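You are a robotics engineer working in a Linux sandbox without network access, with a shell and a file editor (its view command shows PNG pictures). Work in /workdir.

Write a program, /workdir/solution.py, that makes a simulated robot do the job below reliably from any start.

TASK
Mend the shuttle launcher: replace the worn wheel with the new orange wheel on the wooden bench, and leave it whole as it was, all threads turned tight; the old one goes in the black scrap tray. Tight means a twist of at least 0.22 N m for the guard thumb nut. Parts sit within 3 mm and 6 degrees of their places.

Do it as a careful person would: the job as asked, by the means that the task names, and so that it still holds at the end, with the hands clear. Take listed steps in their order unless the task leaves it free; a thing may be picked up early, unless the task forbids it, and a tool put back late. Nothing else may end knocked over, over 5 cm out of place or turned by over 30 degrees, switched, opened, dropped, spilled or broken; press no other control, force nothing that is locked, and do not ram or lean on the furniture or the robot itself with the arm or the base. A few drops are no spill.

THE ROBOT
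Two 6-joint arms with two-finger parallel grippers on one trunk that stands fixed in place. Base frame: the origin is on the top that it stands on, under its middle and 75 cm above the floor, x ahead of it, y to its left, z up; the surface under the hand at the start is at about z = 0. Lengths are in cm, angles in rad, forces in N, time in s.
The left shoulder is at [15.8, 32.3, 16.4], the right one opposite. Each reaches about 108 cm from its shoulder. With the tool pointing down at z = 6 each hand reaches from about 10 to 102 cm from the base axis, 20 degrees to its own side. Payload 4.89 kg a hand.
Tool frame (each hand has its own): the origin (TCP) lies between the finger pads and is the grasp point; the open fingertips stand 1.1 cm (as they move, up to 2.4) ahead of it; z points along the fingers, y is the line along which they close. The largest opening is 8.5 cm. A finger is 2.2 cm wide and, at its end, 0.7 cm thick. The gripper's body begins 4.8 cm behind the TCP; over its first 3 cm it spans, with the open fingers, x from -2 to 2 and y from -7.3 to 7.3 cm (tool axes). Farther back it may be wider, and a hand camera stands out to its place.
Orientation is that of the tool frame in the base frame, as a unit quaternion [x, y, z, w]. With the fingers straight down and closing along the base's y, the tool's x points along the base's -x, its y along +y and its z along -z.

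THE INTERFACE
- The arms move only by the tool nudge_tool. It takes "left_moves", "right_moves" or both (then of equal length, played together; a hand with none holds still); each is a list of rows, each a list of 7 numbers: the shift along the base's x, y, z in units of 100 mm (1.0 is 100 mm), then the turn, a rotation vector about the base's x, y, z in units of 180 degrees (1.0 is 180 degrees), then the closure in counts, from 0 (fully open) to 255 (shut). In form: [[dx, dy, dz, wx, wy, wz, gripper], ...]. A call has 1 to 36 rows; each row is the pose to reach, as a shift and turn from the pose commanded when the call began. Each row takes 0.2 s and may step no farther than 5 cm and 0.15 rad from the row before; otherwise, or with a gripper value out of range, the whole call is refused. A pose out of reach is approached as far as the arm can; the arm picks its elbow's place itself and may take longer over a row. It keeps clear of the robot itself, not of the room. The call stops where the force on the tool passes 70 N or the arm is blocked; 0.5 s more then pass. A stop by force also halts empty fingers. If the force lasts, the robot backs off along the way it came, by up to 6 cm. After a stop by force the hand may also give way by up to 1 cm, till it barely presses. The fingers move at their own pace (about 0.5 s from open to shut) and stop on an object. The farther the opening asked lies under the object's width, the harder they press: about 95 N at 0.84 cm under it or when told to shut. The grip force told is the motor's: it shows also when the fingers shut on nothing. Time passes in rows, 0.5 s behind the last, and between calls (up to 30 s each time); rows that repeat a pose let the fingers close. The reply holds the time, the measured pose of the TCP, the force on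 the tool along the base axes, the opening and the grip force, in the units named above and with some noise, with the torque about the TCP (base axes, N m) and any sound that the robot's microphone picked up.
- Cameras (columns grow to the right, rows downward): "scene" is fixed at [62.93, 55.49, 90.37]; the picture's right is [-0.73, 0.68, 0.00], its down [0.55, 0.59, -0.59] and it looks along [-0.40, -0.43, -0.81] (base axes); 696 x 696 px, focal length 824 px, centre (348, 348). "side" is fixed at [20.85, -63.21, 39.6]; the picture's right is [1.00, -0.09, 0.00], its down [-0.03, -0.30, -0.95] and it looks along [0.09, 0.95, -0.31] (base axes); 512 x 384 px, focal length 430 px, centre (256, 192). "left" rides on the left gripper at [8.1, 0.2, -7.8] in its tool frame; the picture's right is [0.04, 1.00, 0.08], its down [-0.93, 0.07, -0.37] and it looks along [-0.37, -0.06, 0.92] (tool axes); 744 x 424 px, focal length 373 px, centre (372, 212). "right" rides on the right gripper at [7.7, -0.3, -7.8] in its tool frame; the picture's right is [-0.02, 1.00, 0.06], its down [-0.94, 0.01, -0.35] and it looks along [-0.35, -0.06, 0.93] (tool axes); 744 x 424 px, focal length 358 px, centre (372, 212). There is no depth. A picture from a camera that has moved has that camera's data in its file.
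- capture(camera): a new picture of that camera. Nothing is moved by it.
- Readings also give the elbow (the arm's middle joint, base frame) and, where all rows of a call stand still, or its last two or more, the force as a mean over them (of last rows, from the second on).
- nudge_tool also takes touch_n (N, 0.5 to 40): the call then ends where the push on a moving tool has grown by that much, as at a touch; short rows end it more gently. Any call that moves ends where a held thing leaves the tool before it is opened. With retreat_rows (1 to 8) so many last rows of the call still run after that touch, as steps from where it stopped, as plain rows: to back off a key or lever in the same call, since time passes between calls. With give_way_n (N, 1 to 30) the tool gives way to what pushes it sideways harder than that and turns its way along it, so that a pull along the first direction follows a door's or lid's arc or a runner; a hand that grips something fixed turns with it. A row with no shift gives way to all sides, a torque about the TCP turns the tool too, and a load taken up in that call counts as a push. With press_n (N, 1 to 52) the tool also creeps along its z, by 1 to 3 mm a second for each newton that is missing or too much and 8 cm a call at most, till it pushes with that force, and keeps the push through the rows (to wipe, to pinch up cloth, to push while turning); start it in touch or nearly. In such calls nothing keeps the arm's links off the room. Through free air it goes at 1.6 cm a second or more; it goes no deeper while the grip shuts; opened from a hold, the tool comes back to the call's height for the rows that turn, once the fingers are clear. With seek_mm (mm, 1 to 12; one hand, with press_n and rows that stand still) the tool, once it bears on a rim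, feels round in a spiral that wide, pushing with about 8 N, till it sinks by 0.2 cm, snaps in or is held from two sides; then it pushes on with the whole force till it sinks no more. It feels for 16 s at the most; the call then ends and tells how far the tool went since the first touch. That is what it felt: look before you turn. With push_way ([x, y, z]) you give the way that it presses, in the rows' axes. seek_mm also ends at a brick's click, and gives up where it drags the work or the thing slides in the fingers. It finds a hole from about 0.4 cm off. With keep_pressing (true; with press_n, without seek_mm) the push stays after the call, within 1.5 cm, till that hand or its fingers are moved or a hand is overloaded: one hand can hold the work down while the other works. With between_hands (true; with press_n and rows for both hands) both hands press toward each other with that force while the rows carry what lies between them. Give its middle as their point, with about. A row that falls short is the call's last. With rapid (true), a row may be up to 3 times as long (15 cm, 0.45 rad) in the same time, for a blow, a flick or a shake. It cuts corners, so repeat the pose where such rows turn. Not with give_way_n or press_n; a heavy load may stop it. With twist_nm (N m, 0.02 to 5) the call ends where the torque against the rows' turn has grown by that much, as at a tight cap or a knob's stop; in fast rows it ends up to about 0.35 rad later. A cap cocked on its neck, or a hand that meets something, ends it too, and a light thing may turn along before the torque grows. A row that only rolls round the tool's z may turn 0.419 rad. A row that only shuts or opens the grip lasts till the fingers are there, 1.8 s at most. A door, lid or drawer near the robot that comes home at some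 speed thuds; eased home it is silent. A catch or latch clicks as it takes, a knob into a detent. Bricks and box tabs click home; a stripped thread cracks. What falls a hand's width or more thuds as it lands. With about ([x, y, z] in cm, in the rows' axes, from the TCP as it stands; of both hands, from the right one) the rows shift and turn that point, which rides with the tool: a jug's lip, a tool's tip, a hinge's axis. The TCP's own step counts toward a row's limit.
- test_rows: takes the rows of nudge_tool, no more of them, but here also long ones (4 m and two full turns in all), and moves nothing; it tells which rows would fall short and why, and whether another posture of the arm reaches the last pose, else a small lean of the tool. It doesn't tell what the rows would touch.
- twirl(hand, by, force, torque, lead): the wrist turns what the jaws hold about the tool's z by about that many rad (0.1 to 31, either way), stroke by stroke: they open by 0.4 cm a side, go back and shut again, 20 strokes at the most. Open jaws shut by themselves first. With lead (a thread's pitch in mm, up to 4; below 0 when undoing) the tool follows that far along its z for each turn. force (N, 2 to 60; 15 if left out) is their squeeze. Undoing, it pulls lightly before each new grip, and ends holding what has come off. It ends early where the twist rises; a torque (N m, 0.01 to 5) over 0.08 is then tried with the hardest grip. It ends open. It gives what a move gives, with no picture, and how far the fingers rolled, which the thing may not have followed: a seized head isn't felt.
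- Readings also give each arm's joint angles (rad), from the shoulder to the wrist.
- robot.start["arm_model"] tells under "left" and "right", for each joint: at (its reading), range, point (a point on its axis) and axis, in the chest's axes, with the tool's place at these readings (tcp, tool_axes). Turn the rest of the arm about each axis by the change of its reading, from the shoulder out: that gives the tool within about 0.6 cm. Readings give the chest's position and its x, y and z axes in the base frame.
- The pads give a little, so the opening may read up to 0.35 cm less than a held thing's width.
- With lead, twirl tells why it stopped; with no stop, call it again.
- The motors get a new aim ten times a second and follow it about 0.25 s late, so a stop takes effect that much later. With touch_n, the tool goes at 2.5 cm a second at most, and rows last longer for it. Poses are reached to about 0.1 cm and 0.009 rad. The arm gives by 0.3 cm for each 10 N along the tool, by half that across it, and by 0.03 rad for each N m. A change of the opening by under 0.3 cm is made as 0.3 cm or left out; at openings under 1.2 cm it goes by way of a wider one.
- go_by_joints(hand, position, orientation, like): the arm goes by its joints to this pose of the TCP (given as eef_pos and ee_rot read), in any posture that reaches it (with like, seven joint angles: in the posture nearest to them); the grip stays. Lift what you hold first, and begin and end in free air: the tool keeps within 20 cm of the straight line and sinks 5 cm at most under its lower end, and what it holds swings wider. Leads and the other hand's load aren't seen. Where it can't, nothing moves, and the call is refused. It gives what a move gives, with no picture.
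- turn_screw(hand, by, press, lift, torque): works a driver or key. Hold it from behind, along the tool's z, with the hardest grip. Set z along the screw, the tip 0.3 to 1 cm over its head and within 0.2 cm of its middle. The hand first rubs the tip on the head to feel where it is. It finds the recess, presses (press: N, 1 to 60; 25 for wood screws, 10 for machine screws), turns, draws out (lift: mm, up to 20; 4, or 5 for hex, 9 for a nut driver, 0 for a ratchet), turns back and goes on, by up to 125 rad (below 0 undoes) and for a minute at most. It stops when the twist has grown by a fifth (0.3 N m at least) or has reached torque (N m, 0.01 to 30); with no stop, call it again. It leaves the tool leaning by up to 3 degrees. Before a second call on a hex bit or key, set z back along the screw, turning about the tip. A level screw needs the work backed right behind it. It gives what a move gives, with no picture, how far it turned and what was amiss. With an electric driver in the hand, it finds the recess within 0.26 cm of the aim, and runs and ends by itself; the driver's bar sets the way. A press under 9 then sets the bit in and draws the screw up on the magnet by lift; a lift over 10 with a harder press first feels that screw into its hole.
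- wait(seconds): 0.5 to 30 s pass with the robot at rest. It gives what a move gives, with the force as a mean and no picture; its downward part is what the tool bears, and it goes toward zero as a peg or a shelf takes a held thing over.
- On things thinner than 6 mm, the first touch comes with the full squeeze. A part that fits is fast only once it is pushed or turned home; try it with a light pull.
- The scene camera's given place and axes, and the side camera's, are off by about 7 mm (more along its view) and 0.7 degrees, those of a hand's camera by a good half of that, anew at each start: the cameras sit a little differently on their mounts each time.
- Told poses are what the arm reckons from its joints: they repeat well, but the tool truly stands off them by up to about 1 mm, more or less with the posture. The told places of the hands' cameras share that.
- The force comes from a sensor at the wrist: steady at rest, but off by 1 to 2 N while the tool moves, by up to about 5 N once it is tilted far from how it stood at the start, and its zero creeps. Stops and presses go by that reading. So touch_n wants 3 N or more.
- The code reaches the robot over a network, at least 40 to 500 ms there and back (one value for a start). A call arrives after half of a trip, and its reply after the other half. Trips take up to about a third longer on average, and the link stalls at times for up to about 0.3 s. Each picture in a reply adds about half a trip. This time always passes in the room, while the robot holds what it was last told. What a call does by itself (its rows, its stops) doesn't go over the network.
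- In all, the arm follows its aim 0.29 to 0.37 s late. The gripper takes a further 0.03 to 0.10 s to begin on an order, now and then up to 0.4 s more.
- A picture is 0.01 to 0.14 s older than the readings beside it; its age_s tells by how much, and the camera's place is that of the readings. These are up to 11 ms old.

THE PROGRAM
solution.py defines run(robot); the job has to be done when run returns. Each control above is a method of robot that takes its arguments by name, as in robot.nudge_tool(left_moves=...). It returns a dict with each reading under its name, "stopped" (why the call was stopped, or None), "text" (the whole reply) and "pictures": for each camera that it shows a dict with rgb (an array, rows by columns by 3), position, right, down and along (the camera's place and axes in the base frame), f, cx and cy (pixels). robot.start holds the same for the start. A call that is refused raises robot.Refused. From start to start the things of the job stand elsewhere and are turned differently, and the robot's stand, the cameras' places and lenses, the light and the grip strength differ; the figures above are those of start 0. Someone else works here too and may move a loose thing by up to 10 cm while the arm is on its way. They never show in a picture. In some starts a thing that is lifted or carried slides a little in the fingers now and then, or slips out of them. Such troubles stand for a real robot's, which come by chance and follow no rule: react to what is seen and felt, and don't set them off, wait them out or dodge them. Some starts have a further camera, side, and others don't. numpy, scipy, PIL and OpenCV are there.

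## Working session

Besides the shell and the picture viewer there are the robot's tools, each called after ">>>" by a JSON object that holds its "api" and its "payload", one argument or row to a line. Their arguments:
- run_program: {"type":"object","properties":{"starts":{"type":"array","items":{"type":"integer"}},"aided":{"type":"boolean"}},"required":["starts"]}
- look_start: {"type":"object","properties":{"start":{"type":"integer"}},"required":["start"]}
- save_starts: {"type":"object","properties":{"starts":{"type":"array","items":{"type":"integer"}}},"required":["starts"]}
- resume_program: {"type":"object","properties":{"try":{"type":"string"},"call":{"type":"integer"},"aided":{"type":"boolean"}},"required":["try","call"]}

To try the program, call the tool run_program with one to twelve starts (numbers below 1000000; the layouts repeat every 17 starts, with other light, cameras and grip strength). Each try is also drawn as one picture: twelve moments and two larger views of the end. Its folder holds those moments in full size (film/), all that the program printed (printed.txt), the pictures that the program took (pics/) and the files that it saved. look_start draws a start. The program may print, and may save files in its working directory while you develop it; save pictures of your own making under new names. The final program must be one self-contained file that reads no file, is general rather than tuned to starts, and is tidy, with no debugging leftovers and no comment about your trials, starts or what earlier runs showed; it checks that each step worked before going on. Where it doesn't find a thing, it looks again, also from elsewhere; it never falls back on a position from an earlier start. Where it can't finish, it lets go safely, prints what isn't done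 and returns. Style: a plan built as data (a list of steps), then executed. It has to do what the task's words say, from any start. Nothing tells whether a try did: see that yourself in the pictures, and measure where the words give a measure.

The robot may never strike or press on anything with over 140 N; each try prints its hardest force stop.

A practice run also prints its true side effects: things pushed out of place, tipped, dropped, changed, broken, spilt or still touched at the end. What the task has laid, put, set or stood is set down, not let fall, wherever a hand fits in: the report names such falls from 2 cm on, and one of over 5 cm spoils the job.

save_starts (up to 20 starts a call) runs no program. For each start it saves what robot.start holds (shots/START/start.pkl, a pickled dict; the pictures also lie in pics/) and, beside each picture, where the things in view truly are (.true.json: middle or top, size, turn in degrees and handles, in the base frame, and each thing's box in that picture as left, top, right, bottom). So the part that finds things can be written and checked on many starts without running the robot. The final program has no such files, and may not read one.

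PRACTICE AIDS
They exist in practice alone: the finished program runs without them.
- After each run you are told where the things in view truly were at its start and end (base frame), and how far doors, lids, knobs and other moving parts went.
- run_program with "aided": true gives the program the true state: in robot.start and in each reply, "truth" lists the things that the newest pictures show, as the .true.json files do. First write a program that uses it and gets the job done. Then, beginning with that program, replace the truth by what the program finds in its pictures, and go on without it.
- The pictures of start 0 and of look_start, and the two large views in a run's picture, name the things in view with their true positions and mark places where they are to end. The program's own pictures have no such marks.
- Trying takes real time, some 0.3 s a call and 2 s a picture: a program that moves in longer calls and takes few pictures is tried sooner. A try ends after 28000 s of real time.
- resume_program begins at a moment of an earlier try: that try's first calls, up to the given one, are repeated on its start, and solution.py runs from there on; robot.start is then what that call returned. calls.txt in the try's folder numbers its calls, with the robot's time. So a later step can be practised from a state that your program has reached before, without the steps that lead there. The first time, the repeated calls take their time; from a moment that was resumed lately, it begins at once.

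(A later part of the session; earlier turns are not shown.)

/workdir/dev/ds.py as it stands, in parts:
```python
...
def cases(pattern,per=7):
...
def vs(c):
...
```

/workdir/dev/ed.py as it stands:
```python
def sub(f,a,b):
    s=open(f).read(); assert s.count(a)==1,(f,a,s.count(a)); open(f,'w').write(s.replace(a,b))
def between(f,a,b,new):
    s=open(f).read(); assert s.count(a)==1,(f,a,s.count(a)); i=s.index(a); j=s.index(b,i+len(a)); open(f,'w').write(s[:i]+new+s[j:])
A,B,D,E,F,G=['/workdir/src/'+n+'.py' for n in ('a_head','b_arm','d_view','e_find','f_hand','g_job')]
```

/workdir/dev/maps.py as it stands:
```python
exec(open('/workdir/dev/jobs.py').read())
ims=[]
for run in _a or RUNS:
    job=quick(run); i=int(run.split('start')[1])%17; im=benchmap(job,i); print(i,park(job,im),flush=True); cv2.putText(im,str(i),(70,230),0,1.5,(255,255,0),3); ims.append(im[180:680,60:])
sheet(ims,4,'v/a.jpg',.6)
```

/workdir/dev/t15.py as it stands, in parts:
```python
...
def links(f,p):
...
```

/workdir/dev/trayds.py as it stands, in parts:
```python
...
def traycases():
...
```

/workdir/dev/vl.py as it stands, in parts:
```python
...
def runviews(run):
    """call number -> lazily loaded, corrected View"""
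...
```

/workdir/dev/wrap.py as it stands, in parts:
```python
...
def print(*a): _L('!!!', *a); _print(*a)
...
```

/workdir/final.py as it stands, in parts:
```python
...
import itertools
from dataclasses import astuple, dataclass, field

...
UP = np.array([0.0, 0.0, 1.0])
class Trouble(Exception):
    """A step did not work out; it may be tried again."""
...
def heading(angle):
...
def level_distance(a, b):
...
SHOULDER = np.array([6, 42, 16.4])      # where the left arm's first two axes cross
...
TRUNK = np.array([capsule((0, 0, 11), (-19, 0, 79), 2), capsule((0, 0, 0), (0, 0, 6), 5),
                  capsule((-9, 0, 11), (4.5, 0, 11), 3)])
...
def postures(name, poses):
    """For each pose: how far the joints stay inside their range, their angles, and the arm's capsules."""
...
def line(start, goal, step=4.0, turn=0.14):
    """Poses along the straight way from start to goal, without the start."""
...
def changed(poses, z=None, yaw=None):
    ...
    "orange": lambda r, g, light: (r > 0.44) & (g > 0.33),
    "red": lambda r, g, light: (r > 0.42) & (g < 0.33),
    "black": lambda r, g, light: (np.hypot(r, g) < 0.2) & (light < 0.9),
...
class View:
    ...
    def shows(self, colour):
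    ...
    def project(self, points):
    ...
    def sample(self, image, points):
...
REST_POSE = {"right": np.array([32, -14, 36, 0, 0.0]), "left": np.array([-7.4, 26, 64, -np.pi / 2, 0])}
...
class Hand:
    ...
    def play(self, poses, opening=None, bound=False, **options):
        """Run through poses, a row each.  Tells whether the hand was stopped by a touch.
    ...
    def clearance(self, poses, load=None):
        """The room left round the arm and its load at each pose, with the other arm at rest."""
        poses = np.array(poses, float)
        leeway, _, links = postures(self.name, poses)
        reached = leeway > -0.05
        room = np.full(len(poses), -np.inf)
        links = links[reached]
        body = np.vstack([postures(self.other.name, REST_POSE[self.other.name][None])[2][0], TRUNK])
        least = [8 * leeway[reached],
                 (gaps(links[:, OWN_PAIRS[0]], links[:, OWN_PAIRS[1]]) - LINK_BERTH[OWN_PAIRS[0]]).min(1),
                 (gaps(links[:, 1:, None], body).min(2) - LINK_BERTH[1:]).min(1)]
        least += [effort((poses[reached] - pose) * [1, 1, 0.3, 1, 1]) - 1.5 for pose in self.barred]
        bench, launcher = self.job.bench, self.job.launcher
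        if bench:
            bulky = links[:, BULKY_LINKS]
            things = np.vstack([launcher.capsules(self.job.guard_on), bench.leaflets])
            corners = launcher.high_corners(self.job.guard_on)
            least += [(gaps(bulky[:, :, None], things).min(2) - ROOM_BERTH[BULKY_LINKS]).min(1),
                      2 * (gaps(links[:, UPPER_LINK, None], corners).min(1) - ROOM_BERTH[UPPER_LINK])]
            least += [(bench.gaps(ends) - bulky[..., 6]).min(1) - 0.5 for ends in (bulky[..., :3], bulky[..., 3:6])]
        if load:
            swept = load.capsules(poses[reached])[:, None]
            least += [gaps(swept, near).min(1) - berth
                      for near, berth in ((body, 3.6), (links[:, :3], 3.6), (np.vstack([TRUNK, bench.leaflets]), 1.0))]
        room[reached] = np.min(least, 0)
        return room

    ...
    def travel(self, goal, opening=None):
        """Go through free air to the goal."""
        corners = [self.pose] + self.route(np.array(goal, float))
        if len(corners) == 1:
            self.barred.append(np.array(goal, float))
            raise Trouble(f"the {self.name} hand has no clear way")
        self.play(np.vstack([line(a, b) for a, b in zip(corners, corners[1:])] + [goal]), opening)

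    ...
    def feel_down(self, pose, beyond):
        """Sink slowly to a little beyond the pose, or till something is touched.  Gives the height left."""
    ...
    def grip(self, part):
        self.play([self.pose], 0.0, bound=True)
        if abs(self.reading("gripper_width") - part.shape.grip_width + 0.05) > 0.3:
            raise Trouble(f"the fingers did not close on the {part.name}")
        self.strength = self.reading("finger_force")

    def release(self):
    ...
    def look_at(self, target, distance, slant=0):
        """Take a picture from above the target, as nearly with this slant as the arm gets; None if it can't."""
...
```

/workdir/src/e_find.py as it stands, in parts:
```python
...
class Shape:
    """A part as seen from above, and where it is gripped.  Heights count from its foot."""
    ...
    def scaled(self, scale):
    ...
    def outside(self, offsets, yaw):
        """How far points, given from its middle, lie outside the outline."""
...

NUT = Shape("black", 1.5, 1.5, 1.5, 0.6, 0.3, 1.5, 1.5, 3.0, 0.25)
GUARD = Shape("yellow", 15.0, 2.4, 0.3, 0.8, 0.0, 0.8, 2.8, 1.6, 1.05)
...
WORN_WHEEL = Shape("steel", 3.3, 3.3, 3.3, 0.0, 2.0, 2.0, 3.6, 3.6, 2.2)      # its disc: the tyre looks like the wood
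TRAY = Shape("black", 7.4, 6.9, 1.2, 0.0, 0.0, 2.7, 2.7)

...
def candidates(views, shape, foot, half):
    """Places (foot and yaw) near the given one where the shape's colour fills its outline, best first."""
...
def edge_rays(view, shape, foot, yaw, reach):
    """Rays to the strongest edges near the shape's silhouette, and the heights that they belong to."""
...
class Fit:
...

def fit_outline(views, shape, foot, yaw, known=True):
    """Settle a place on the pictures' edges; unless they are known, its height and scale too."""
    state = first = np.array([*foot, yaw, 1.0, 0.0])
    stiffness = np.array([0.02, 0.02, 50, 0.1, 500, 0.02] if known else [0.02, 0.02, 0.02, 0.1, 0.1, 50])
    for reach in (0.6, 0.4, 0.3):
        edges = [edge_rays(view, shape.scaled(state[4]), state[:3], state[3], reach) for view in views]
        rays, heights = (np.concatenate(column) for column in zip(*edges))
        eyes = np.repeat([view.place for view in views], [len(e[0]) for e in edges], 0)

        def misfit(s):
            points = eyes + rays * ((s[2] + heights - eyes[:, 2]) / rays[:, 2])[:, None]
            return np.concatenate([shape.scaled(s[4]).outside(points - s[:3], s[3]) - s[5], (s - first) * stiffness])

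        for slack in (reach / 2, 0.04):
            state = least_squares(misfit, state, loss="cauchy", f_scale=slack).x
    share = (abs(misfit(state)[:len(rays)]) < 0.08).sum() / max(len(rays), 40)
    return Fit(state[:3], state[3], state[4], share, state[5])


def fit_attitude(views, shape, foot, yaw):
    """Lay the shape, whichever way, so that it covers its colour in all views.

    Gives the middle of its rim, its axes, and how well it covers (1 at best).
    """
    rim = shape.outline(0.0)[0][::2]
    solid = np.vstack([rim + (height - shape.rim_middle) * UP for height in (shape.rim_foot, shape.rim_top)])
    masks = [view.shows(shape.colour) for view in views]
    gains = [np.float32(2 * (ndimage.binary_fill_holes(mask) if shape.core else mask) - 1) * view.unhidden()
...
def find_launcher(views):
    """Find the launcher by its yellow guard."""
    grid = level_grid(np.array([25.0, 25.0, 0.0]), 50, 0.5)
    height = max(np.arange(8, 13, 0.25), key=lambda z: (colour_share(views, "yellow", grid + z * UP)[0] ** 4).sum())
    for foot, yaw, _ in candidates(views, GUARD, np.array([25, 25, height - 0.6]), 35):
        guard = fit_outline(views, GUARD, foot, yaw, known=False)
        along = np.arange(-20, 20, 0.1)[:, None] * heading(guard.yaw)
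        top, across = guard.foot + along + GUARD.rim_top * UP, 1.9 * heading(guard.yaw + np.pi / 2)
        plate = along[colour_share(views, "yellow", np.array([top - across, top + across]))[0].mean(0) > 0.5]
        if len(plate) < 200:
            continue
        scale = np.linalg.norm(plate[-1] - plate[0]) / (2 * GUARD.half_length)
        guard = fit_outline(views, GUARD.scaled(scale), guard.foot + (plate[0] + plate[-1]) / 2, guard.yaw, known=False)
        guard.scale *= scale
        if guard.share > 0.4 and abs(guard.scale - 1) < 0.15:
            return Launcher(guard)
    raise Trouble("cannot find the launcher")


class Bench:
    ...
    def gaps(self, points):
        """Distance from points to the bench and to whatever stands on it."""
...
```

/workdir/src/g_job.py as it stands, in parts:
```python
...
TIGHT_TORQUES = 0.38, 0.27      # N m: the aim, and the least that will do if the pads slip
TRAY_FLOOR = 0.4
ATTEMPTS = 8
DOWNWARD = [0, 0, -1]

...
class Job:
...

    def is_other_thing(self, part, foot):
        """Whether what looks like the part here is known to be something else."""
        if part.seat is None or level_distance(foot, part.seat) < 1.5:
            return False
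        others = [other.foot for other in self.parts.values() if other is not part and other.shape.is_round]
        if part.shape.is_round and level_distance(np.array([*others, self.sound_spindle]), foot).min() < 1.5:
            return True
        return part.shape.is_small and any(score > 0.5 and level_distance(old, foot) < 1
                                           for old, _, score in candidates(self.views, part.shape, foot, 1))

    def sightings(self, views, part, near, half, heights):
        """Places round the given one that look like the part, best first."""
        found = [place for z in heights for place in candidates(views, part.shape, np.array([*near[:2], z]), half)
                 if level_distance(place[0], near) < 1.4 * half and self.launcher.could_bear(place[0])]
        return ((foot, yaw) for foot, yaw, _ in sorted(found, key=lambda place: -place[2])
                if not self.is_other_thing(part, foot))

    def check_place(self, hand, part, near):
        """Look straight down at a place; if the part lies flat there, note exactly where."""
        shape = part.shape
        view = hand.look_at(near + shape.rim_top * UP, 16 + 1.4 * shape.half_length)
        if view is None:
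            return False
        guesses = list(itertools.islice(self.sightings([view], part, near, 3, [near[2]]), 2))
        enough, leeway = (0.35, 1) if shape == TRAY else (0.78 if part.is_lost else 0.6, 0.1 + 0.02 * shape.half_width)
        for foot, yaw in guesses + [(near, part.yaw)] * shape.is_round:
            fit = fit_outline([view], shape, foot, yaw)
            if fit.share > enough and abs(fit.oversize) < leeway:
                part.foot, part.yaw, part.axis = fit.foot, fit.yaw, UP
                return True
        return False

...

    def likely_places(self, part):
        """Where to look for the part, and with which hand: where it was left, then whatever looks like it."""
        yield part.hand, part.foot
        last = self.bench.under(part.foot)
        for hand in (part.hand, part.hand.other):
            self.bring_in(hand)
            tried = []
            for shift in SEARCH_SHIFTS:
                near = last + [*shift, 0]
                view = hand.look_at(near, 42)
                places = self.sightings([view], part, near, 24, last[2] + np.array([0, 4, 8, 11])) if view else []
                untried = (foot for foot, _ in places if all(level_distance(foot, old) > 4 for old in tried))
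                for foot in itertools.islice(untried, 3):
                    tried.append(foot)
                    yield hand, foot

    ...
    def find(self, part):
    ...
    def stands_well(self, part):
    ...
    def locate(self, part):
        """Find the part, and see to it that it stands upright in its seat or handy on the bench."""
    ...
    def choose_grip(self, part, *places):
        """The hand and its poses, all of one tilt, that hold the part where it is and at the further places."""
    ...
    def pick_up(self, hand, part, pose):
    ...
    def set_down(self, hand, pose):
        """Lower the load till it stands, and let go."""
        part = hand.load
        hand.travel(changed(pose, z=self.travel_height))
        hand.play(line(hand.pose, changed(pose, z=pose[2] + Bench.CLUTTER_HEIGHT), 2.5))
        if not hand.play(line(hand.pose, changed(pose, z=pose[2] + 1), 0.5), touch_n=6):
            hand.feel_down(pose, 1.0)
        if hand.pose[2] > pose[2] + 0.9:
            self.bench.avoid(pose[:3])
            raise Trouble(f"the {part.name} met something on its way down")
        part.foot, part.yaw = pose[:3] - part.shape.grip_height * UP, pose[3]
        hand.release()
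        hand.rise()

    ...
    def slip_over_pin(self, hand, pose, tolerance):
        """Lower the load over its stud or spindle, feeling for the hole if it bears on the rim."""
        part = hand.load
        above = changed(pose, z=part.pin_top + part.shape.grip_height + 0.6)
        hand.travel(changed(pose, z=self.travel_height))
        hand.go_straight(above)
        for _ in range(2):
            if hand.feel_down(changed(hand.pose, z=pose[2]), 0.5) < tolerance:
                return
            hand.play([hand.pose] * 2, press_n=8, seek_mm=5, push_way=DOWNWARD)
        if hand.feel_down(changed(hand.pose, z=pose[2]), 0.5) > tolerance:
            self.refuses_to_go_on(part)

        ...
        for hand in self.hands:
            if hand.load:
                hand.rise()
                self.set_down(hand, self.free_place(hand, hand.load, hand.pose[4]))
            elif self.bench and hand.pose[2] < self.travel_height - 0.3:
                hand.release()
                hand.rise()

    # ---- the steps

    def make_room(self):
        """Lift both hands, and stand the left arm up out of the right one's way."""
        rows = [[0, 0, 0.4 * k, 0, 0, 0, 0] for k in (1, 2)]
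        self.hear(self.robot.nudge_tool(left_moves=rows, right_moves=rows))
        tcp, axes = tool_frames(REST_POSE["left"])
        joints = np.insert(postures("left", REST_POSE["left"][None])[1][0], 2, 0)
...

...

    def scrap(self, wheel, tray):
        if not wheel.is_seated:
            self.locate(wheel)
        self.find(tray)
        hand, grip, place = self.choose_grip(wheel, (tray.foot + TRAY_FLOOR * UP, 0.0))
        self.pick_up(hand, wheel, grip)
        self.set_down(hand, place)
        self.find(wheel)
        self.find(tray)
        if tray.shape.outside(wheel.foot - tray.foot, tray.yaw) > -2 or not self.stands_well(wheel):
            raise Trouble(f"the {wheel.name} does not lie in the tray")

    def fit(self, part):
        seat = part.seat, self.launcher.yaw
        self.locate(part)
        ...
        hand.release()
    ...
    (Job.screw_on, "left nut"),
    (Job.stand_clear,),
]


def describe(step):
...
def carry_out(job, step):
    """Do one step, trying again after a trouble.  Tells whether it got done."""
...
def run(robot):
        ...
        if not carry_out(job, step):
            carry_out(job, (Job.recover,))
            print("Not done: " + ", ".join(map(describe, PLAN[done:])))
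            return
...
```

View /workdir/v/a.jpg

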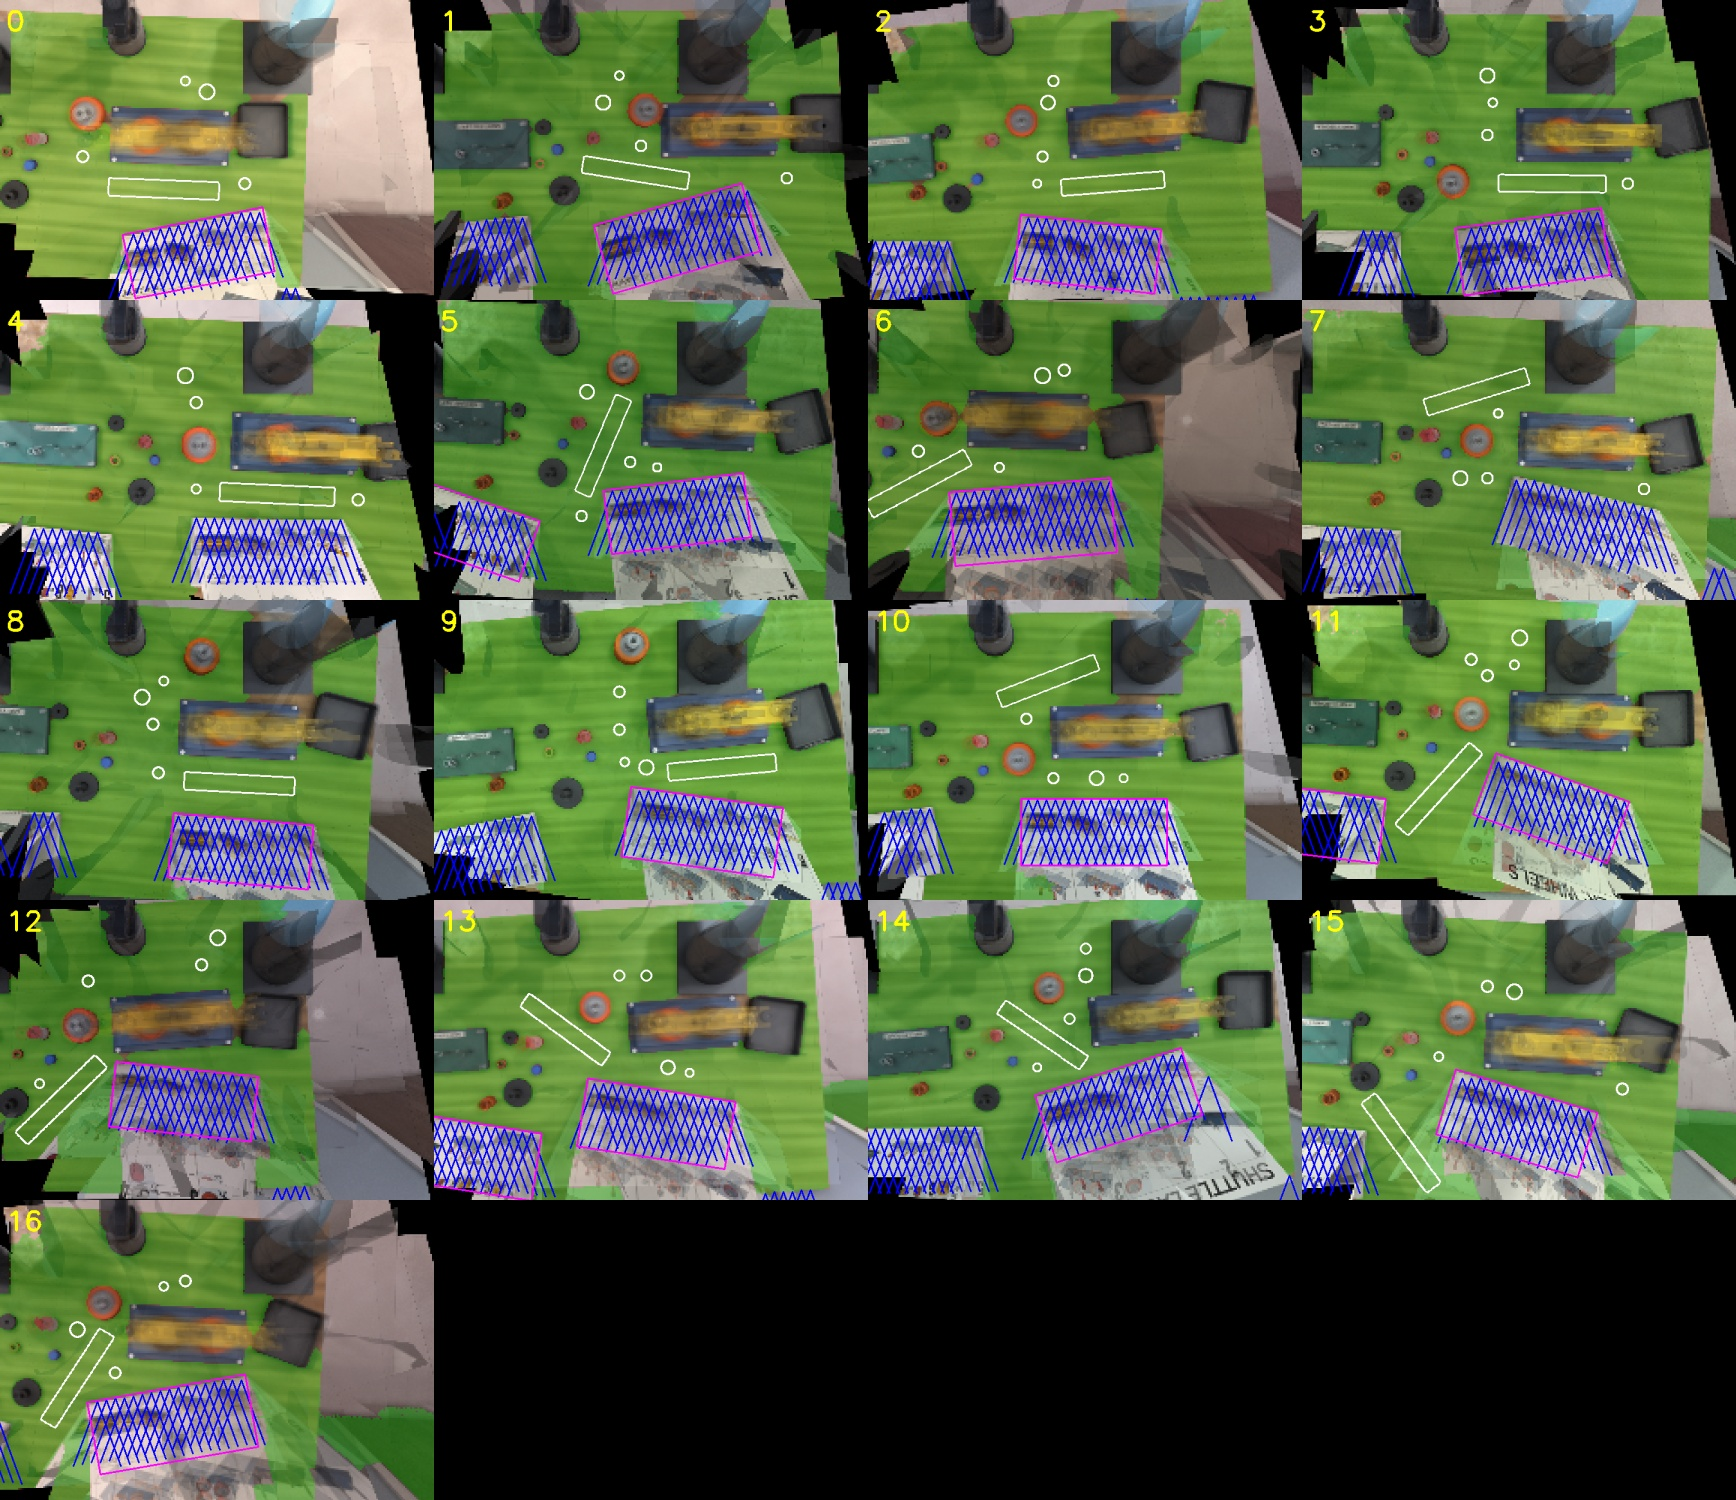

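```bash
cd /workdir && python3 - <<'E'
import sys; sys.path.insert(0,'dev')
from ed import *
sub(F,'''        body = np.vstack([postures(self.other.name, REST_POSE[self.other.name][None])[2][0], TRUNK])
''','''        other_arm = postures(self.other.name, REST_POSE[self.other.name][None])[2][0]
''')
sub(F,"(gaps(links[:, 1:, None], body).min(2)","(gaps(links[:, 1:, None], np.vstack([other_arm, TRUNK])).min(2)")
sub(F,'''            least += [gaps(swept, near).min(1) - berth
                      for near, berth in ((body, 3.6), (links[:, :3], 3.6), (np.vstack([TRUNK, bench.leaflets]), 1.0))]
''','''            berths = (other_arm, 3.6), (links[:, :3], 3.6), (np.vstack([TRUNK, bench.leaflets]), 1.0)
            least += [gaps(swept, near).min(1) - berth for near, berth in berths]
''')
sub(A,"from dataclasses import astuple, dataclass, field","from dataclasses import astuple, dataclass, field, replace")
between(E,"def fit_outline(","def fit_attitude",'''def fit_outline(views, shape, foot, yaw, unknown=("oversize",), reach=0.6):
    """Settle a place, and the sizes named as unknown, on the edges within reach in the pictures."""
    state = first = np.array([*foot, 1.0, 0.0, 0.0, yaw])
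    stiffness = np.array([0.02, 0.02, *(0.05 if size in unknown else 200
                                        for size in ("height", "scale", "width", "oversize")), 0.1])

    def sized(s):
        return replace(shape, half_width=shape.half_width + s[4]).scaled(s[3])

    for span in (reach, reach * 2 / 3, 0.3):
        edges = [edge_rays(view, sized(state), state[:3], state[6], span) for view in views]
        rays, heights = (np.concatenate(column) for column in zip(*edges))
        eyes = np.repeat([view.place for view in views], [len(e[0]) for e in edges], 0)

        def misfit(s):
            points = eyes + rays * ((s[2] + heights - eyes[:, 2]) / rays[:, 2])[:, None]
            return np.concatenate([sized(s).outside(points - s[:3], s[6]) - s[5], (s - first) * stiffness])

        for slack in (span / 2, 0.04):
            state = least_squares(misfit, state, loss="cauchy", f_scale=slack).x
    share = (abs(misfit(state)[:len(rays)]) < 0.08).sum() / max(len(rays), 40)
    return Fit(state[:3], state[6], state[3], share, state[5])


''')
s=open(E).read().replace("known=False)",'("height", "scale"))'); open(E,'w').write(s)
sub(E,'''        guard = fit_outline(views, GUARD.scaled(scale), guard.foot + (plate[0] + plate[-1]) / 2, guard.yaw, ("height", "scale"))
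''','''        middle = guard.foot + (plate[0] + plate[-1]) / 2
        guard = fit_outline(views, GUARD.scaled(scale), middle, guard.yaw, ("height", "scale"))
''')
sub(E,'Shape("black", 7.4, 6.9,','Shape("black", 7.2, 7.2,')
E
cat > /tmp/t.py <<'E'
exec(open('/workdir/dev/trayds.py').read())
for c in traycases():
    v=runviews(c['run'])(c['call'])
    for foot,yaw,s in candidates([v],TRAY,c['near'],3)[:1]:
        f=fit_outline([v],TRAY,foot,yaw,("scale","width"),1.3); print(c['run'][5:],(foot-c['true'])[:2],round(s,2),(f.foot-c['true'])[:2],round(f.share,2),round(f.scale,2))
E
python3 /tmp/t.py; python3 dev/maps.py 025_start23 025_start12 025_start15 025_start33
```

```text
018_start0 [0.18 0.2 ] 0.86 [-0.02  0.02] 0.92 1.03
018_start2 [-1.11  0.37] 0.73 [0.01 0.11] 0.96 0.98
018_start2 [-1.11  0.37] 0.74 [-0.    0.13] 0.93 0.99
019_start1 [ 0.83 -0.1 ] 0.72 [0.1  0.03] 0.98 1.07
019_start12 [0.29 0.03] 0.57 [0.1  0.02] 0.98 0.99
019_start15 [-0.15 -0.15] 0.7 [ 0.01 -0.  ] 0.89 1.03
019_start3 [-0.08  0.08] 0.9 [-0.06  0.04] 1.0 0.99
019_start4 [ 0.69 -0.02] 0.66 [-0.02 -0.06] 0.95 1.05
019_start7 [-0.19  0.17] 0.83 [-0.04  0.  ] 0.88 0.92
023_start19 [-0.7   0.13] 0.73 [ 0.   -0.03] 0.94 0.96
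023_start22 [-0.78 -0.27] 0.79 [-0.   -0.11] 0.7 1.06
023_start23 [ 0.02 -0.08] 0.92 [-0.03  0.03] 0.84 0.93
023_start25 [-0.75  0.33] 0.54 [0.06 0.13] 0.98 1.07
023_start27 [ 0.08 -0.27] 0.87 [-0.02  0.01] 0.96 0.91
023_start28 [-0.03  0.1 ] 0.79 [-0.01 -0.  ] 0.87 1.04
023_start30 [-0.26  0.07] 0.8 [ 0.06 -0.09] 0.8 0.97
023_start31 [0.92 0.23] 0.7 [0.1  0.11] 0.89 0.91
023_start33 [ 0.8  -0.34] 0.55 [-0.03 -0.05] 0.91 1.07
025_start15 [0.17 0.16] 0.7 [0.15 0.02] 0.83 0.98
025_start15 [-0.07  0.13] 0.46 [0.   0.04] 0.85 0.99
025_start25 [-0.74  0.57] 0.55 [-0.02  0.03] 0.9 1.07
025_start30 [ 0.05 -0.1 ] 0.8 [ 0.01 -0.1 ] 0.85 0.97
025_start30 [ 0.   -0.09] 0.58 [-0.01 -0.07] 0.85 0.97
025_start31 [ 0.71 -0.03] 0.71 [-0.05  0.12] 0.86 0.9
025_start31 [ 0.61 -0.03] 0.7 [0.13 0.06] 0.88 1.07
025_start33 [ 0.8  -0.35] 0.54 [ 0.01 -0.04] 0.91 1.07
025_start33 [ 0.9  -0.37] 0.37 [ 0.03 -0.05] 0.95 1.08
025_start4 [-0.4  -1.12] 0.69 [-0.41 -0.03] 0.37 1.05
6 ri:r0/335(36,0) le:r0/335(10,20) gu:r0(41,-21) ca:r0(36,8) fl:r0(11,14) scrap:r0 new:r10
12 ri:r0/335(12,-10) le:r0/340(8,21) gu:r0(46,-18) ca:r0(41,-24) fl:r0(0,26) scrap:r10 new:r10
15 ri:r0/335(14,16) le:l0/335(41,54) gu:r0(14,-9) ca:r0(34,3) fl:r0(16,24) scrap:l20 new:r0
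16 ri:r0/340(38,-3) le:r0/335(12,16) gu:r0(40,-14) ca:r0(26,-14) fl:r0(14,24) scrap:r10 new:r0
```

```bash
cd /workdir && sed -i 's/Shape("black", 7.2, 7.2, 1.2, 0.0,/Shape("black", 7.2, 7.2, 1.2, 4.6,/' src/e_find.py && python3 /tmp/t.py | awk '{print $1,$(NF-1)}' | tr '\n' ' '; cat > /tmp/t2.py <<'E'
exec(open('/workdir/dev/ds.py').read())
for c in cases('runs/025*',2):
    V=vs(c); sh=c['shape']; out=[]
    f0=c['centre']-UP*sh.height/2+[.1,-.1,.15]
    for rf in ((.3,.6,.8) if c['key']=='nut' else (sh.rim_foot,)):
        f=fit_outline(V,replace(sh,rim_foot=rf),f0,np.radians(c['yaw']),("height","oversize"))
        out.append(f"{f.foot+UP*sh.height/2-c['centre']} sh {f.share:.2f} ov {f.oversize:.2f}")
    print(c['run'][14:],c['key'],c['calls'][0],'tilt',c['tilt'],f"z {c['centre'][2]-sh.height/2-c['bench']:.2f}",' | '.join(out))
E
python3 /tmp/t2.py
```

```text
018_start0 0.92 018_start2 0.97 018_start2 0.93 019_start1 0.98 019_start12 0.98 019_start15 0.89 019_start3 1.0 019_start4 0.96 019_start7 0.88 023_start19 0.94 023_start22 0.7 023_start23 0.84 023_start25 0.98 023_start27 0.96 023_start28 0.87 023_start30 0.8 023_start31 0.9 023_start33 0.91 025_start15 0.83 025_start15 0.85 025_start25 0.9 025_start30 0.85 025_start30 0.85 025_start31 0.86 025_start31 0.89 025_start33 0.91 025_start33 0.95 025_start4 0.5 0 nut 61 tilt 0 z 11.65 [0.04 0.05 0.99] sh 0.63 ov -0.12 | [ 0.02  0.03 -0.09] sh 0.79 ov -0.02 | [-0.03  0.08  0.34] sh 0.56 ov -0.11
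0 nut 80 tilt 0 z -0.05 [ 0.06  0.05 -0.01] sh 0.82 ov -0.02 | [ 0.07  0.05 -0.09] sh 0.80 ov -0.00 | [ 0.07  0.05 -0.12] sh 0.81 ov 0.00
12 nut 57 tilt 0 z 11.47 [ 0.02 -0.02  0.19] sh 0.95 ov -0.06 | [ 0.03 -0.03  0.06] sh 0.88 ov -0.02 | [ 0.03 -0.04  0.03] sh 0.80 ov -0.02
12 nut 76 tilt 0 z -0.23 [-0.01 -0.04  0.14] sh 0.82 ov -0.04 | [-0.01 -0.04  0.08] sh 0.77 ov -0.02 | [-0.01 -0.04  0.06] sh 0.79 ov -0.02
15 cap 155 tilt 0 z 0.02 [-0.02 -0.05 -0.14] sh 0.91 ov -0.05
15 cap 175 tilt 0 z 0.02 [-0.04 -0.04 -0.17] sh 0.93 ov -0.03
15 new 264 tilt 179 z 0.05 [ 0.04 -0.04  1.41] sh 0.96 ov -0.05
15 new 278 tilt 179 z 0.05 [ 0.05 -0.05  1.45] sh 0.97 ov -0.06
19 nut 57 tilt 0 z 10.68 [ 0.03 -0.01  0.11] sh 0.90 ov -0.05 | [ 0.03 -0.01  0.01] sh 0.85 ov -0.02 | [ 0.04 -0.01 -0.02] sh 0.80 ov -0.00
19 nut 74 tilt 180 z -0.11 [-0.07  0.02 -0.33] sh 0.98 ov -0.04 | [-0.07  0.01 -0.5 ] sh 0.99 ov -0.01 | [-0.07  0.01 -0.59] sh 0.98 ov 0.01
19 nut 95 tilt 180 z -0.10 [ 0.   -0.06 -0.41] sh 1.00 ov -0.03 | [ 0.01 -0.06 -0.53] sh 1.00 ov -0.01 | [ 0.01 -0.06 -0.6 ] sh 1.00 ov 0.00
23 guard 138 tilt 46 z 1.29 [ 0.45 -0.04  1.5 ] sh 0.61 ov -0.20
25 cap 160 tilt 0 z -0.21 [-0.06  0.03 -0.2 ] sh 0.97 ov -0.04
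25 worn 203 tilt 155 z 3.02 [0.53 0.09 1.18] sh 0.32 ov -0.11
25 worn 211 tilt 155 z 3.03 [ 0.15 -0.03  0.22] sh 0.51 ov 0.11
3 guard 136 tilt 0 z -0.09 [0.08 0.2  0.17] sh 0.86 ov -0.07
3 flange 169 tilt 0 z -0.09 [0.   0.17 0.28] sh 0.99 ov -0.10
3 flange 190 tilt 0 z -0.10 [0.09 0.11 0.18] sh 0.91 ov -0.09
30 cap 230 tilt 0 z -0.06 [-0.05  0.05  0.38] sh 0.60 ov -0.21
30 cap 250 tilt 90 z 0.25 [ 0.01 -0.06 -0.1 ] sh 0.44 ov -0.12
30 cap 270 tilt 180 z -0.05 [ 0.04 -0.01  0.  ] sh 0.77 ov -0.02
30 cap 290 tilt 180 z -0.06 [0.   0.03 1.04] sh 0.69 ov -0.08
30 cap 330 tilt 90 z 0.23 [-0.03  0.07  0.58] sh 0.62 ov -0.29
30 cap 350 tilt 0 z -0.07 [ 0.05  0.06 -0.19] sh 0.73 ov -0.04
31 guard 242 tilt 0 z 9.14 [ 0.04 -0.06  0.  ] sh 0.93 ov -0.02
31 guard 613 tilt 0 z -0.06 [ 0.01 -0.1   0.26] sh 0.83 ov -0.08
31 nut 663 tilt 0 z -0.06 [-0.04  0.01  0.03] sh 0.84 ov -0.02 | [-0.05  0.01 -0.05] sh 0.84 ov -0.00 | [-0.05  0.01 -0.08] sh 0.82 ov 0.00
31 nut 684 tilt 0 z -0.06 [-0.04  0.03  0.06] sh 0.84 ov -0.02 | [-0.04  0.03 -0.02] sh 0.84 ov 0.00 | [-0.04  0.03 -0.06] sh 0.85 ov 0.01
33 flange 144 tilt 0 z -0.12 [ 0.07 -0.02  0.22] sh 0.84 ov -0.08
33 flange 158 tilt 0 z -0.12 [0.06 0.02 0.27] sh 0.98 ov -0.08
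```

```bash
cd /workdir && sed -i 's/NUT = Shape("black", 1.5, 1.5, 1.5, 0.6, 0.3,/NUT = Shape("black", 1.5, 1.5, 1.5, 0.6, 0.6,/' src/e_find.py && cat > /tmp/t2.py <<'E'
exec(open('/workdir/dev/ds.py').read())
for c in cases('runs/025*',3):
    V=vs(c); sh=c['shape']; out=[]
    m,ax,q=fit_attitude(V,sh,c['foot'],np.radians(c['yaw']) if c['key']=='guard' else 0.)
    f=fit_outline(V,sh,m-sh.rim_middle*UP,np.arctan2(ax[1,0],ax[0,0]),("height",))
    print(c['run'][14:],c['key'],c['calls'][0],'T',c['tilt'],f"z {c['centre'][2]-sh.height/2-c['bench']:.1f} off {level_distance(V[0].place,m):.0f} lean {np.degrees(np.arccos(abs(ax[2,2]))):.0f} q {q:.2f} | dz {(f.foot+UP*sh.height/2-c['centre'])[2]:.2f} sh {f.share:.2f}")
E
python3 /tmp/t2.py | paste - - | column -t -s$'\t'
```

```text
bash: column: command not found
```

```bash
cd /workdir && python3 /tmp/t2.py
```

```text
0 nut 61 T 0 z 11.7 off 1 lean 36 q 0.74 | dz 0.05 sh 0.76
0 nut 80 T 0 z -0.1 off 1 lean 47 q 0.87 | dz -0.10 sh 0.80
0 nut 101 T 0 z -0.1 off 2 lean 37 q 0.87 | dz -0.10 sh 0.82
12 nut 57 T 0 z 11.5 off 1 lean 42 q 0.84 | dz 0.09 sh 0.81
12 nut 76 T 0 z -0.2 off 2 lean 38 q 0.91 | dz 0.07 sh 0.77
12 nut 96 T 0 z -0.2 off 2 lean 40 q 0.89 | dz 0.04 sh 0.84
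15 cap 155 T 0 z 0.0 off 8 lean 10 q 0.91 | dz -0.11 sh 0.89
15 cap 175 T 0 z 0.0 off 1 lean 6 q 0.96 | dz -0.18 sh 0.86
15 new 264 T 179 z 0.0 off 1 lean 1 q 0.96 | dz 1.43 sh 0.97
15 new 278 T 179 z 0.0 off 1 lean 2 q 0.97 | dz 1.48 sh 0.94
15 new 292 T 179 z 0.0 off 1 lean 1 q 0.97 | dz 1.44 sh 0.96
19 nut 57 T 0 z 10.7 off 1 lean 26 q 0.84 | dz 0.03 sh 0.84
19 nut 74 T 180 z -0.1 off 7 lean 31 q 0.91 | dz -0.50 sh 1.00
19 nut 95 T 180 z -0.1 off 1 lean 37 q 0.89 | dz -0.54 sh 1.00
19 nut 111 T 180 z -0.1 off 7 lean 29 q 0.90 | dz -0.50 sh 1.00
23 guard 138 T 46 z 1.3 off 0 lean 51 q 0.87 | dz 0.42 sh 0.46
25 cap 160 T 0 z -0.2 off 9 lean 5 q 0.92 | dz -0.15 sh 0.96
25 worn 203 T 155 z 3.0 off 8 lean 26 q 0.96 | dz 2.03 sh 0.42
25 worn 211 T 155 z 3.0 off 2 lean 26 q 0.98 | dz 0.10 sh 0.53
25 worn 219 T 155 z 3.0 off 2 lean 25 q 0.97 | dz 2.54 sh 0.51
3 guard 136 T 0 z -0.1 off 7 lean 1 q 0.97 | dz 0.18 sh 0.87
3 flange 169 T 0 z -0.1 off 1 lean 13 q 0.97 | dz 0.30 sh 0.99
3 flange 190 T 0 z -0.1 off 1 lean 14 q 0.97 | dz 0.21 sh 0.94
3 flange 211 T 0 z -0.1 off 1 lean 12 q 0.97 | dz 0.19 sh 0.93
30 cap 230 T 0 z -0.1 off 4 lean 81 q 0.77 | dz 0.53 sh 0.66
30 cap 250 T 90 z 0.2 off 1 lean 86 q 0.75 | dz -0.32 sh 0.47
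30 cap 270 T 180 z -0.1 off 1 lean 12 q 0.87 | dz -0.01 sh 0.77
30 cap 290 T 180 z -0.1 off 0 lean 11 q 0.81 | dz 0.18 sh 0.76
30 cap 310 T 180 z -0.1 off 0 lean 78 q 0.82 | dz 0.39 sh 0.78
30 cap 330 T 90 z 0.2 off 1 lean 87 q 0.73 | dz -0.43 sh 0.34
30 cap 350 T 0 z -0.1 off 1 lean 81 q 0.85 | dz 0.01 sh 0.69
30 cap 465 T 0 z -0.1 off 6 lean 79 q 0.76 | dz 0.45 sh 0.58
30 cap 486 T 90 z 0.2 off 1 lean 84 q 0.78 | dz -0.40 sh 0.44
31 guard 242 T 0 z 9.1 off 5 lean 1 q 0.90 | dz 0.00 sh 0.91
31 guard 613 T 0 z -0.1 off 0 lean 7 q 0.94 | dz 0.26 sh 0.84
31 guard 632 T 0 z -0.1 off 0 lean 6 q 0.97 | dz 0.16 sh 0.84
31 nut 663 T 0 z -0.1 off 1 lean 44 q 0.86 | dz -0.05 sh 0.83
31 nut 684 T 0 z -0.1 off 1 lean 45 q 0.85 | dz -0.01 sh 0.85
31 nut 705 T 0 z -0.1 off 2 lean 47 q 0.87 | dz -0.06 sh 0.83
33 flange 144 T 0 z -0.1 off 4 lean 13 q 0.76 | dz 0.24 sh 0.87
33 flange 158 T 0 z -0.1 off 0 lean 11 q 0.75 | dz 0.29 sh 0.99
33 flange 198 T 0 z -0.1 off 0 lean 8 q 0.82 | dz 0.28 sh 0.98
```

```bash
cd /workdir && cat > /tmp/t3.py <<'E'
exec(open('/workdir/dev/ds.py').read())
rows=[]
for c in cases('runs/025*',4):
    if (c['run'][14:],c['calls'][0]) not in (('30',230),('30',250),('30',310),('30',465),('0',80),('31',663)): continue
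    row=[]
    for v in vs(c)[:4]:
        m=v.shows(c['shape'].colour); p=v.project(c['centre']).astype(np.float32)
        a=cv2.resize(cv2.getRectSubPix(v.rgb,(90,90),tuple(p)),None,fx=2.4,fy=2.4); mm=cv2.resize(cv2.getRectSubPix(np.uint8(m)*255,(90,90),tuple(p)),None,fx=2.4,fy=2.4)>127
        a[mm&~ndimage.binary_erosion(mm)]=(0,255,0); row.append(a)
    rows.append(np.hstack(row)); print(v.cast)
cv2.imwrite('v/a.jpg',np.vstack([np.hstack(rows[k:k+2]) for k in (0,2,4)])[...,::-1])
E
python3 /tmp/t3.py
```

```text
[ 0.05 -0.02]
[-0.01 -0.07]
[-0.01 -0.07]
[-0.01 -0.07]
[-0.01 -0.07]
[-0.07 -0.09]
```

View /workdir/v/a.jpg

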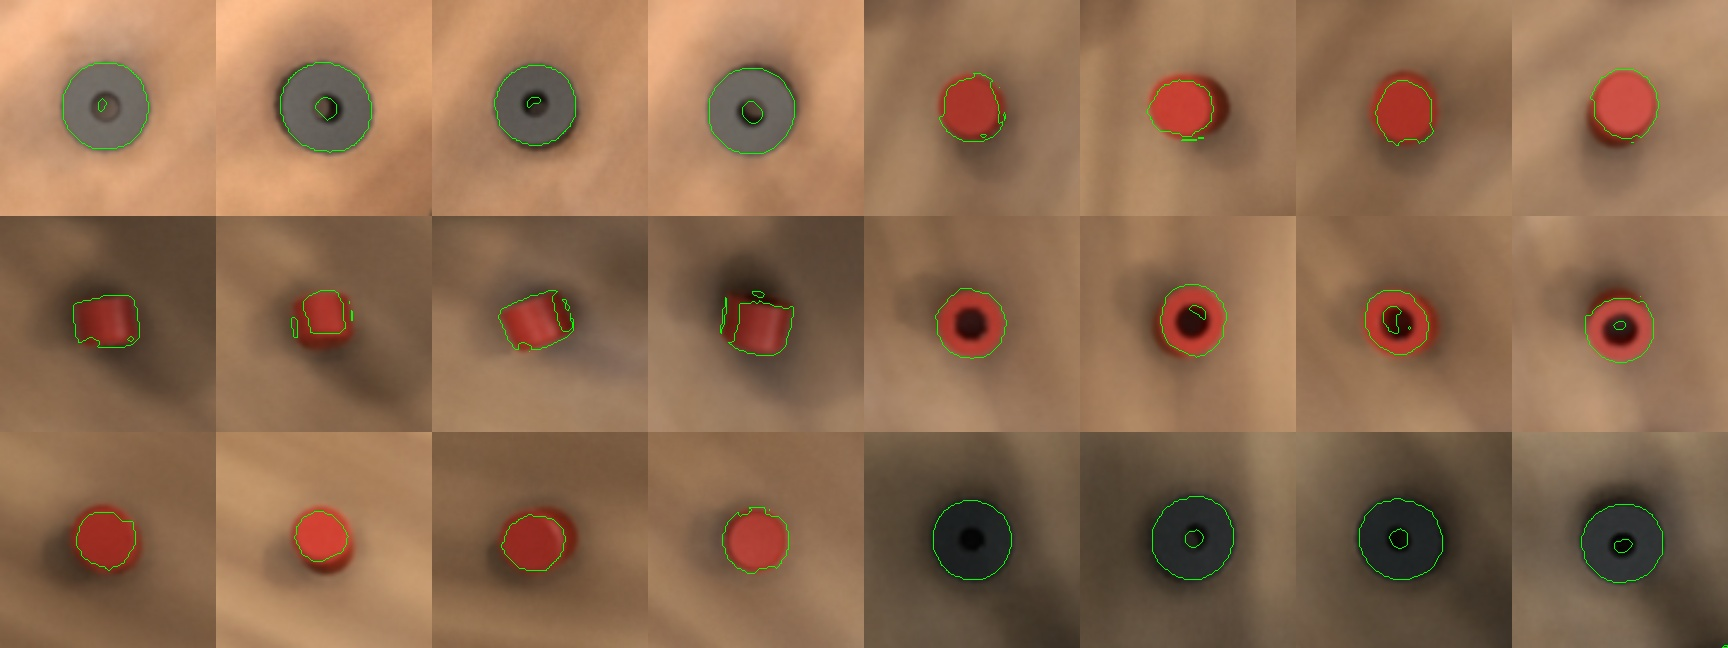

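```bash
cd /workdir && python3 - <<'E'
import sys; sys.path.insert(0,'dev')
from ed import *
sub(D,'(r > 0.42) & (g < 0.33),','(r > 0.42) & (g < np.maximum(0.33, 0.65 * r)),')
between(G,"    def is_other_thing(","    def sightings",'''    def is_other_thing(self, part, foot):
        """Whether what looks like the part here is known to be something else."""
        if part.shape == TRAY:
            return level_distance(abs(foot), SHOULDER) < 15
        if level_distance(foot, part.seat) < 1.5:
            return False
        others = [other.foot for other in self.parts.values() if other is not part and other.shape.is_round]
        if part.shape.is_round and level_distance(np.array([*others, self.sound_spindle]), foot).min() < 1.5:
            return True
        return part.shape.is_small and any(score > 0.5 and level_distance(old, foot) < 1
                                           for old, _, score in candidates(self.views, part.shape, foot, 1))

''')
between(G,"        enough, leeway = (0.35, 1)","    def likely_places",'''        freedom = (("scale", "width"), 1.3) if shape == TRAY else (("oversize",), 0.6)
        for foot, yaw in guesses + [(near, part.yaw)] * shape.is_round:
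            fit = fit_outline([view], shape, foot, yaw, *freedom)
            if fit.share > (0.78 if part.is_lost else 0.6) and abs(fit.oversize) < 0.1 + 0.02 * shape.half_width:
                part.foot, part.yaw, part.axis = fit.foot, fit.yaw, UP
                return True
        return False

    def is_upside_down(self, views, shape, foot):
        """Tell it by a hole where none belongs, or by how high over the bench the rim is."""
        if shape.is_small and not shape.core:
            top = foot + np.array([[[0, 0, shape.rim_top], [0.7 * shape.half_width, 0, shape.rim_top]]])
            centre, rim = np.mean([view.sample(view.light, top)[0] for view in views], 0)
            return centre < 0.6 * rim
        rise = shape.height - 2 * shape.rim_middle
        return abs(foot[2] - self.bench.height - rise) < 0.4 * abs(rise)

    def examine(self, hand, part, near):
        """Look at a place from several sides; if the part lies there in any way, note where and how."""
        shape = part.shape
        slants = [np.zeros(3), *(0.38 * heading(angle) for angle in (0.5, 2.6, 4.7))]
        views = [hand.look_at(near, 20 + 1.4 * shape.half_length, slant) for slant in slants]
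        views = [view for view in views if view]
        if len(views) < 2:
            return False
        for guess in itertools.islice(self.sightings(views, part, near, 6, self.bench.height + np.arange(13)), 2):
            middle, axes, match = fit_attitude(views, shape, *guess)
            foot, yaw = middle - shape.rim_middle * UP, np.arctan2(axes[1, 0], axes[0, 0])
            if match < 0.6 or self.is_other_thing(part, foot):
                continue
            flat = fit_outline(views, shape, foot, yaw, ("height",))
            axis = axes[:, 2] * np.copysign(1, axes[:, 2] @ part.axis)
            if flat.share > 0.7 or abs(axis[2]) > 0.985:
                middle = flat.foot + shape.rim_middle * UP
                axis = -UP if shape.is_small and self.is_upside_down(views, shape, flat.foot) else UP
            part.foot, part.yaw, part.axis = middle - shape.rim_middle * axis, yaw, axis
            if self.stands_well(part):
                part.foot[2] = part.seat[2] if part.is_seated else self.bench.height
                self.check_place(hand, part, part.foot)
            return True
        return False

''')
between(G,"    def scrap(","    def fit(",'''    def scrap(self, wheel, tray):
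        if not wheel.is_seated:
            self.locate(wheel)
        tray.hand, *_ = self.choose_grip(wheel, (tray.foot + TRAY_FLOOR * UP, 0.0))
        self.find(tray)
        hand, grip, place = self.choose_grip(wheel, (tray.foot + TRAY_FLOOR * UP, 0.0))
        self.pick_up(hand, wheel, grip)
        self.set_down(hand, place)
        self.find(wheel)
        self.find(tray)
        if tray.shape.outside(wheel.foot - tray.foot, tray.yaw) > -3 or not self.stands_well(wheel):
            raise Trouble(f"the {wheel.name} does not lie in the tray")

''')
sub(G,"if hand.pose[2] > pose[2] + 0.9:","if hand.pose[2] > pose[2] + MOST_SLIDE:")
sub(G,"changed(pose, z=pose[2] + 1), 0.5), touch_n=6)","changed(pose, z=pose[2] + MOST_SLIDE), 0.5), touch_n=6)")
sub(G,"part.pin_top + part.shape.grip_height + 0.6)","part.pin_top + part.shape.grip_height + MOST_SLIDE)")
sub(G,"TRAY_FLOOR = 0.4\n","TRAY_FLOOR = 0.4\nMOST_SLIDE = 1.3                # of a part in the fingers\n")
sub(G,"    def make_room(self):",'''    def make_room(self):''')
sub(G,'''    # ---- the steps
''','''    def let_go(self):
        """As a last resort, lower what the hands hold onto whatever is below."""
        for hand in self.hands:
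            if hand.load:
                hand.feel_down(changed(hand.pose, z=self.bench.height), 0)
                hand.release()
                hand.rise()

    # ---- the steps
''')
sub(G,'''            carry_out(job, (Job.recover,))
''','''            for ending in GIVING_UP:
                carry_out(job, ending)
''')
sub(G,'''    (Job.stand_clear,),
]
''','''    (Job.stand_clear,),
]
GIVING_UP = [(Job.recover,), (Job.let_go,)]
''')
sub(F,'''            raise Trouble(f"the fingers did not close''','''            self.barred += [self.pose] * part.has_fallen
            raise Trouble(f"the fingers did not close''')
sub(F,"        self.play(np.vstack([line(a, b) for a, b","        step = 2.5 if self.load else 4.0\n        self.play(np.vstack([line(a, b, step) for a, b")
sub(E,'unknown=("oversize",), reach','unknown, reach')
E
python3 /tmp/t2.py | grep cap
```

```text
15 cap 155 T 0 z 0.0 off 8 lean 4 q 0.95 | dz -0.06 sh 0.68
15 cap 175 T 0 z 0.0 off 1 lean 2 q 0.95 | dz -0.19 sh 0.86
25 cap 160 T 0 z -0.2 off 9 lean 5 q 0.96 | dz -0.16 sh 0.95
30 cap 230 T 0 z -0.1 off 4 lean 3 q 0.92 | dz -0.27 sh 0.87
30 cap 250 T 90 z 0.2 off 1 lean 86 q 0.93 | dz -0.23 sh 0.42
30 cap 270 T 180 z -0.1 off 1 lean 7 q 0.93 | dz -0.02 sh 0.88
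30 cap 290 T 180 z -0.1 off 0 lean 6 q 0.95 | dz 0.04 sh 0.85
30 cap 310 T 180 z -0.1 off 0 lean 6 q 0.95 | dz 0.04 sh 0.84
30 cap 330 T 90 z 0.2 off 1 lean 86 q 0.93 | dz -0.41 sh 0.36
30 cap 350 T 0 z -0.1 off 1 lean 8 q 0.93 | dz -0.20 sh 0.91
30 cap 465 T 0 z -0.1 off 6 lean 8 q 0.92 | dz -0.11 sh 0.89
30 cap 486 T 90 z 0.2 off 1 lean 86 q 0.94 | dz -0.25 sh 0.35
```

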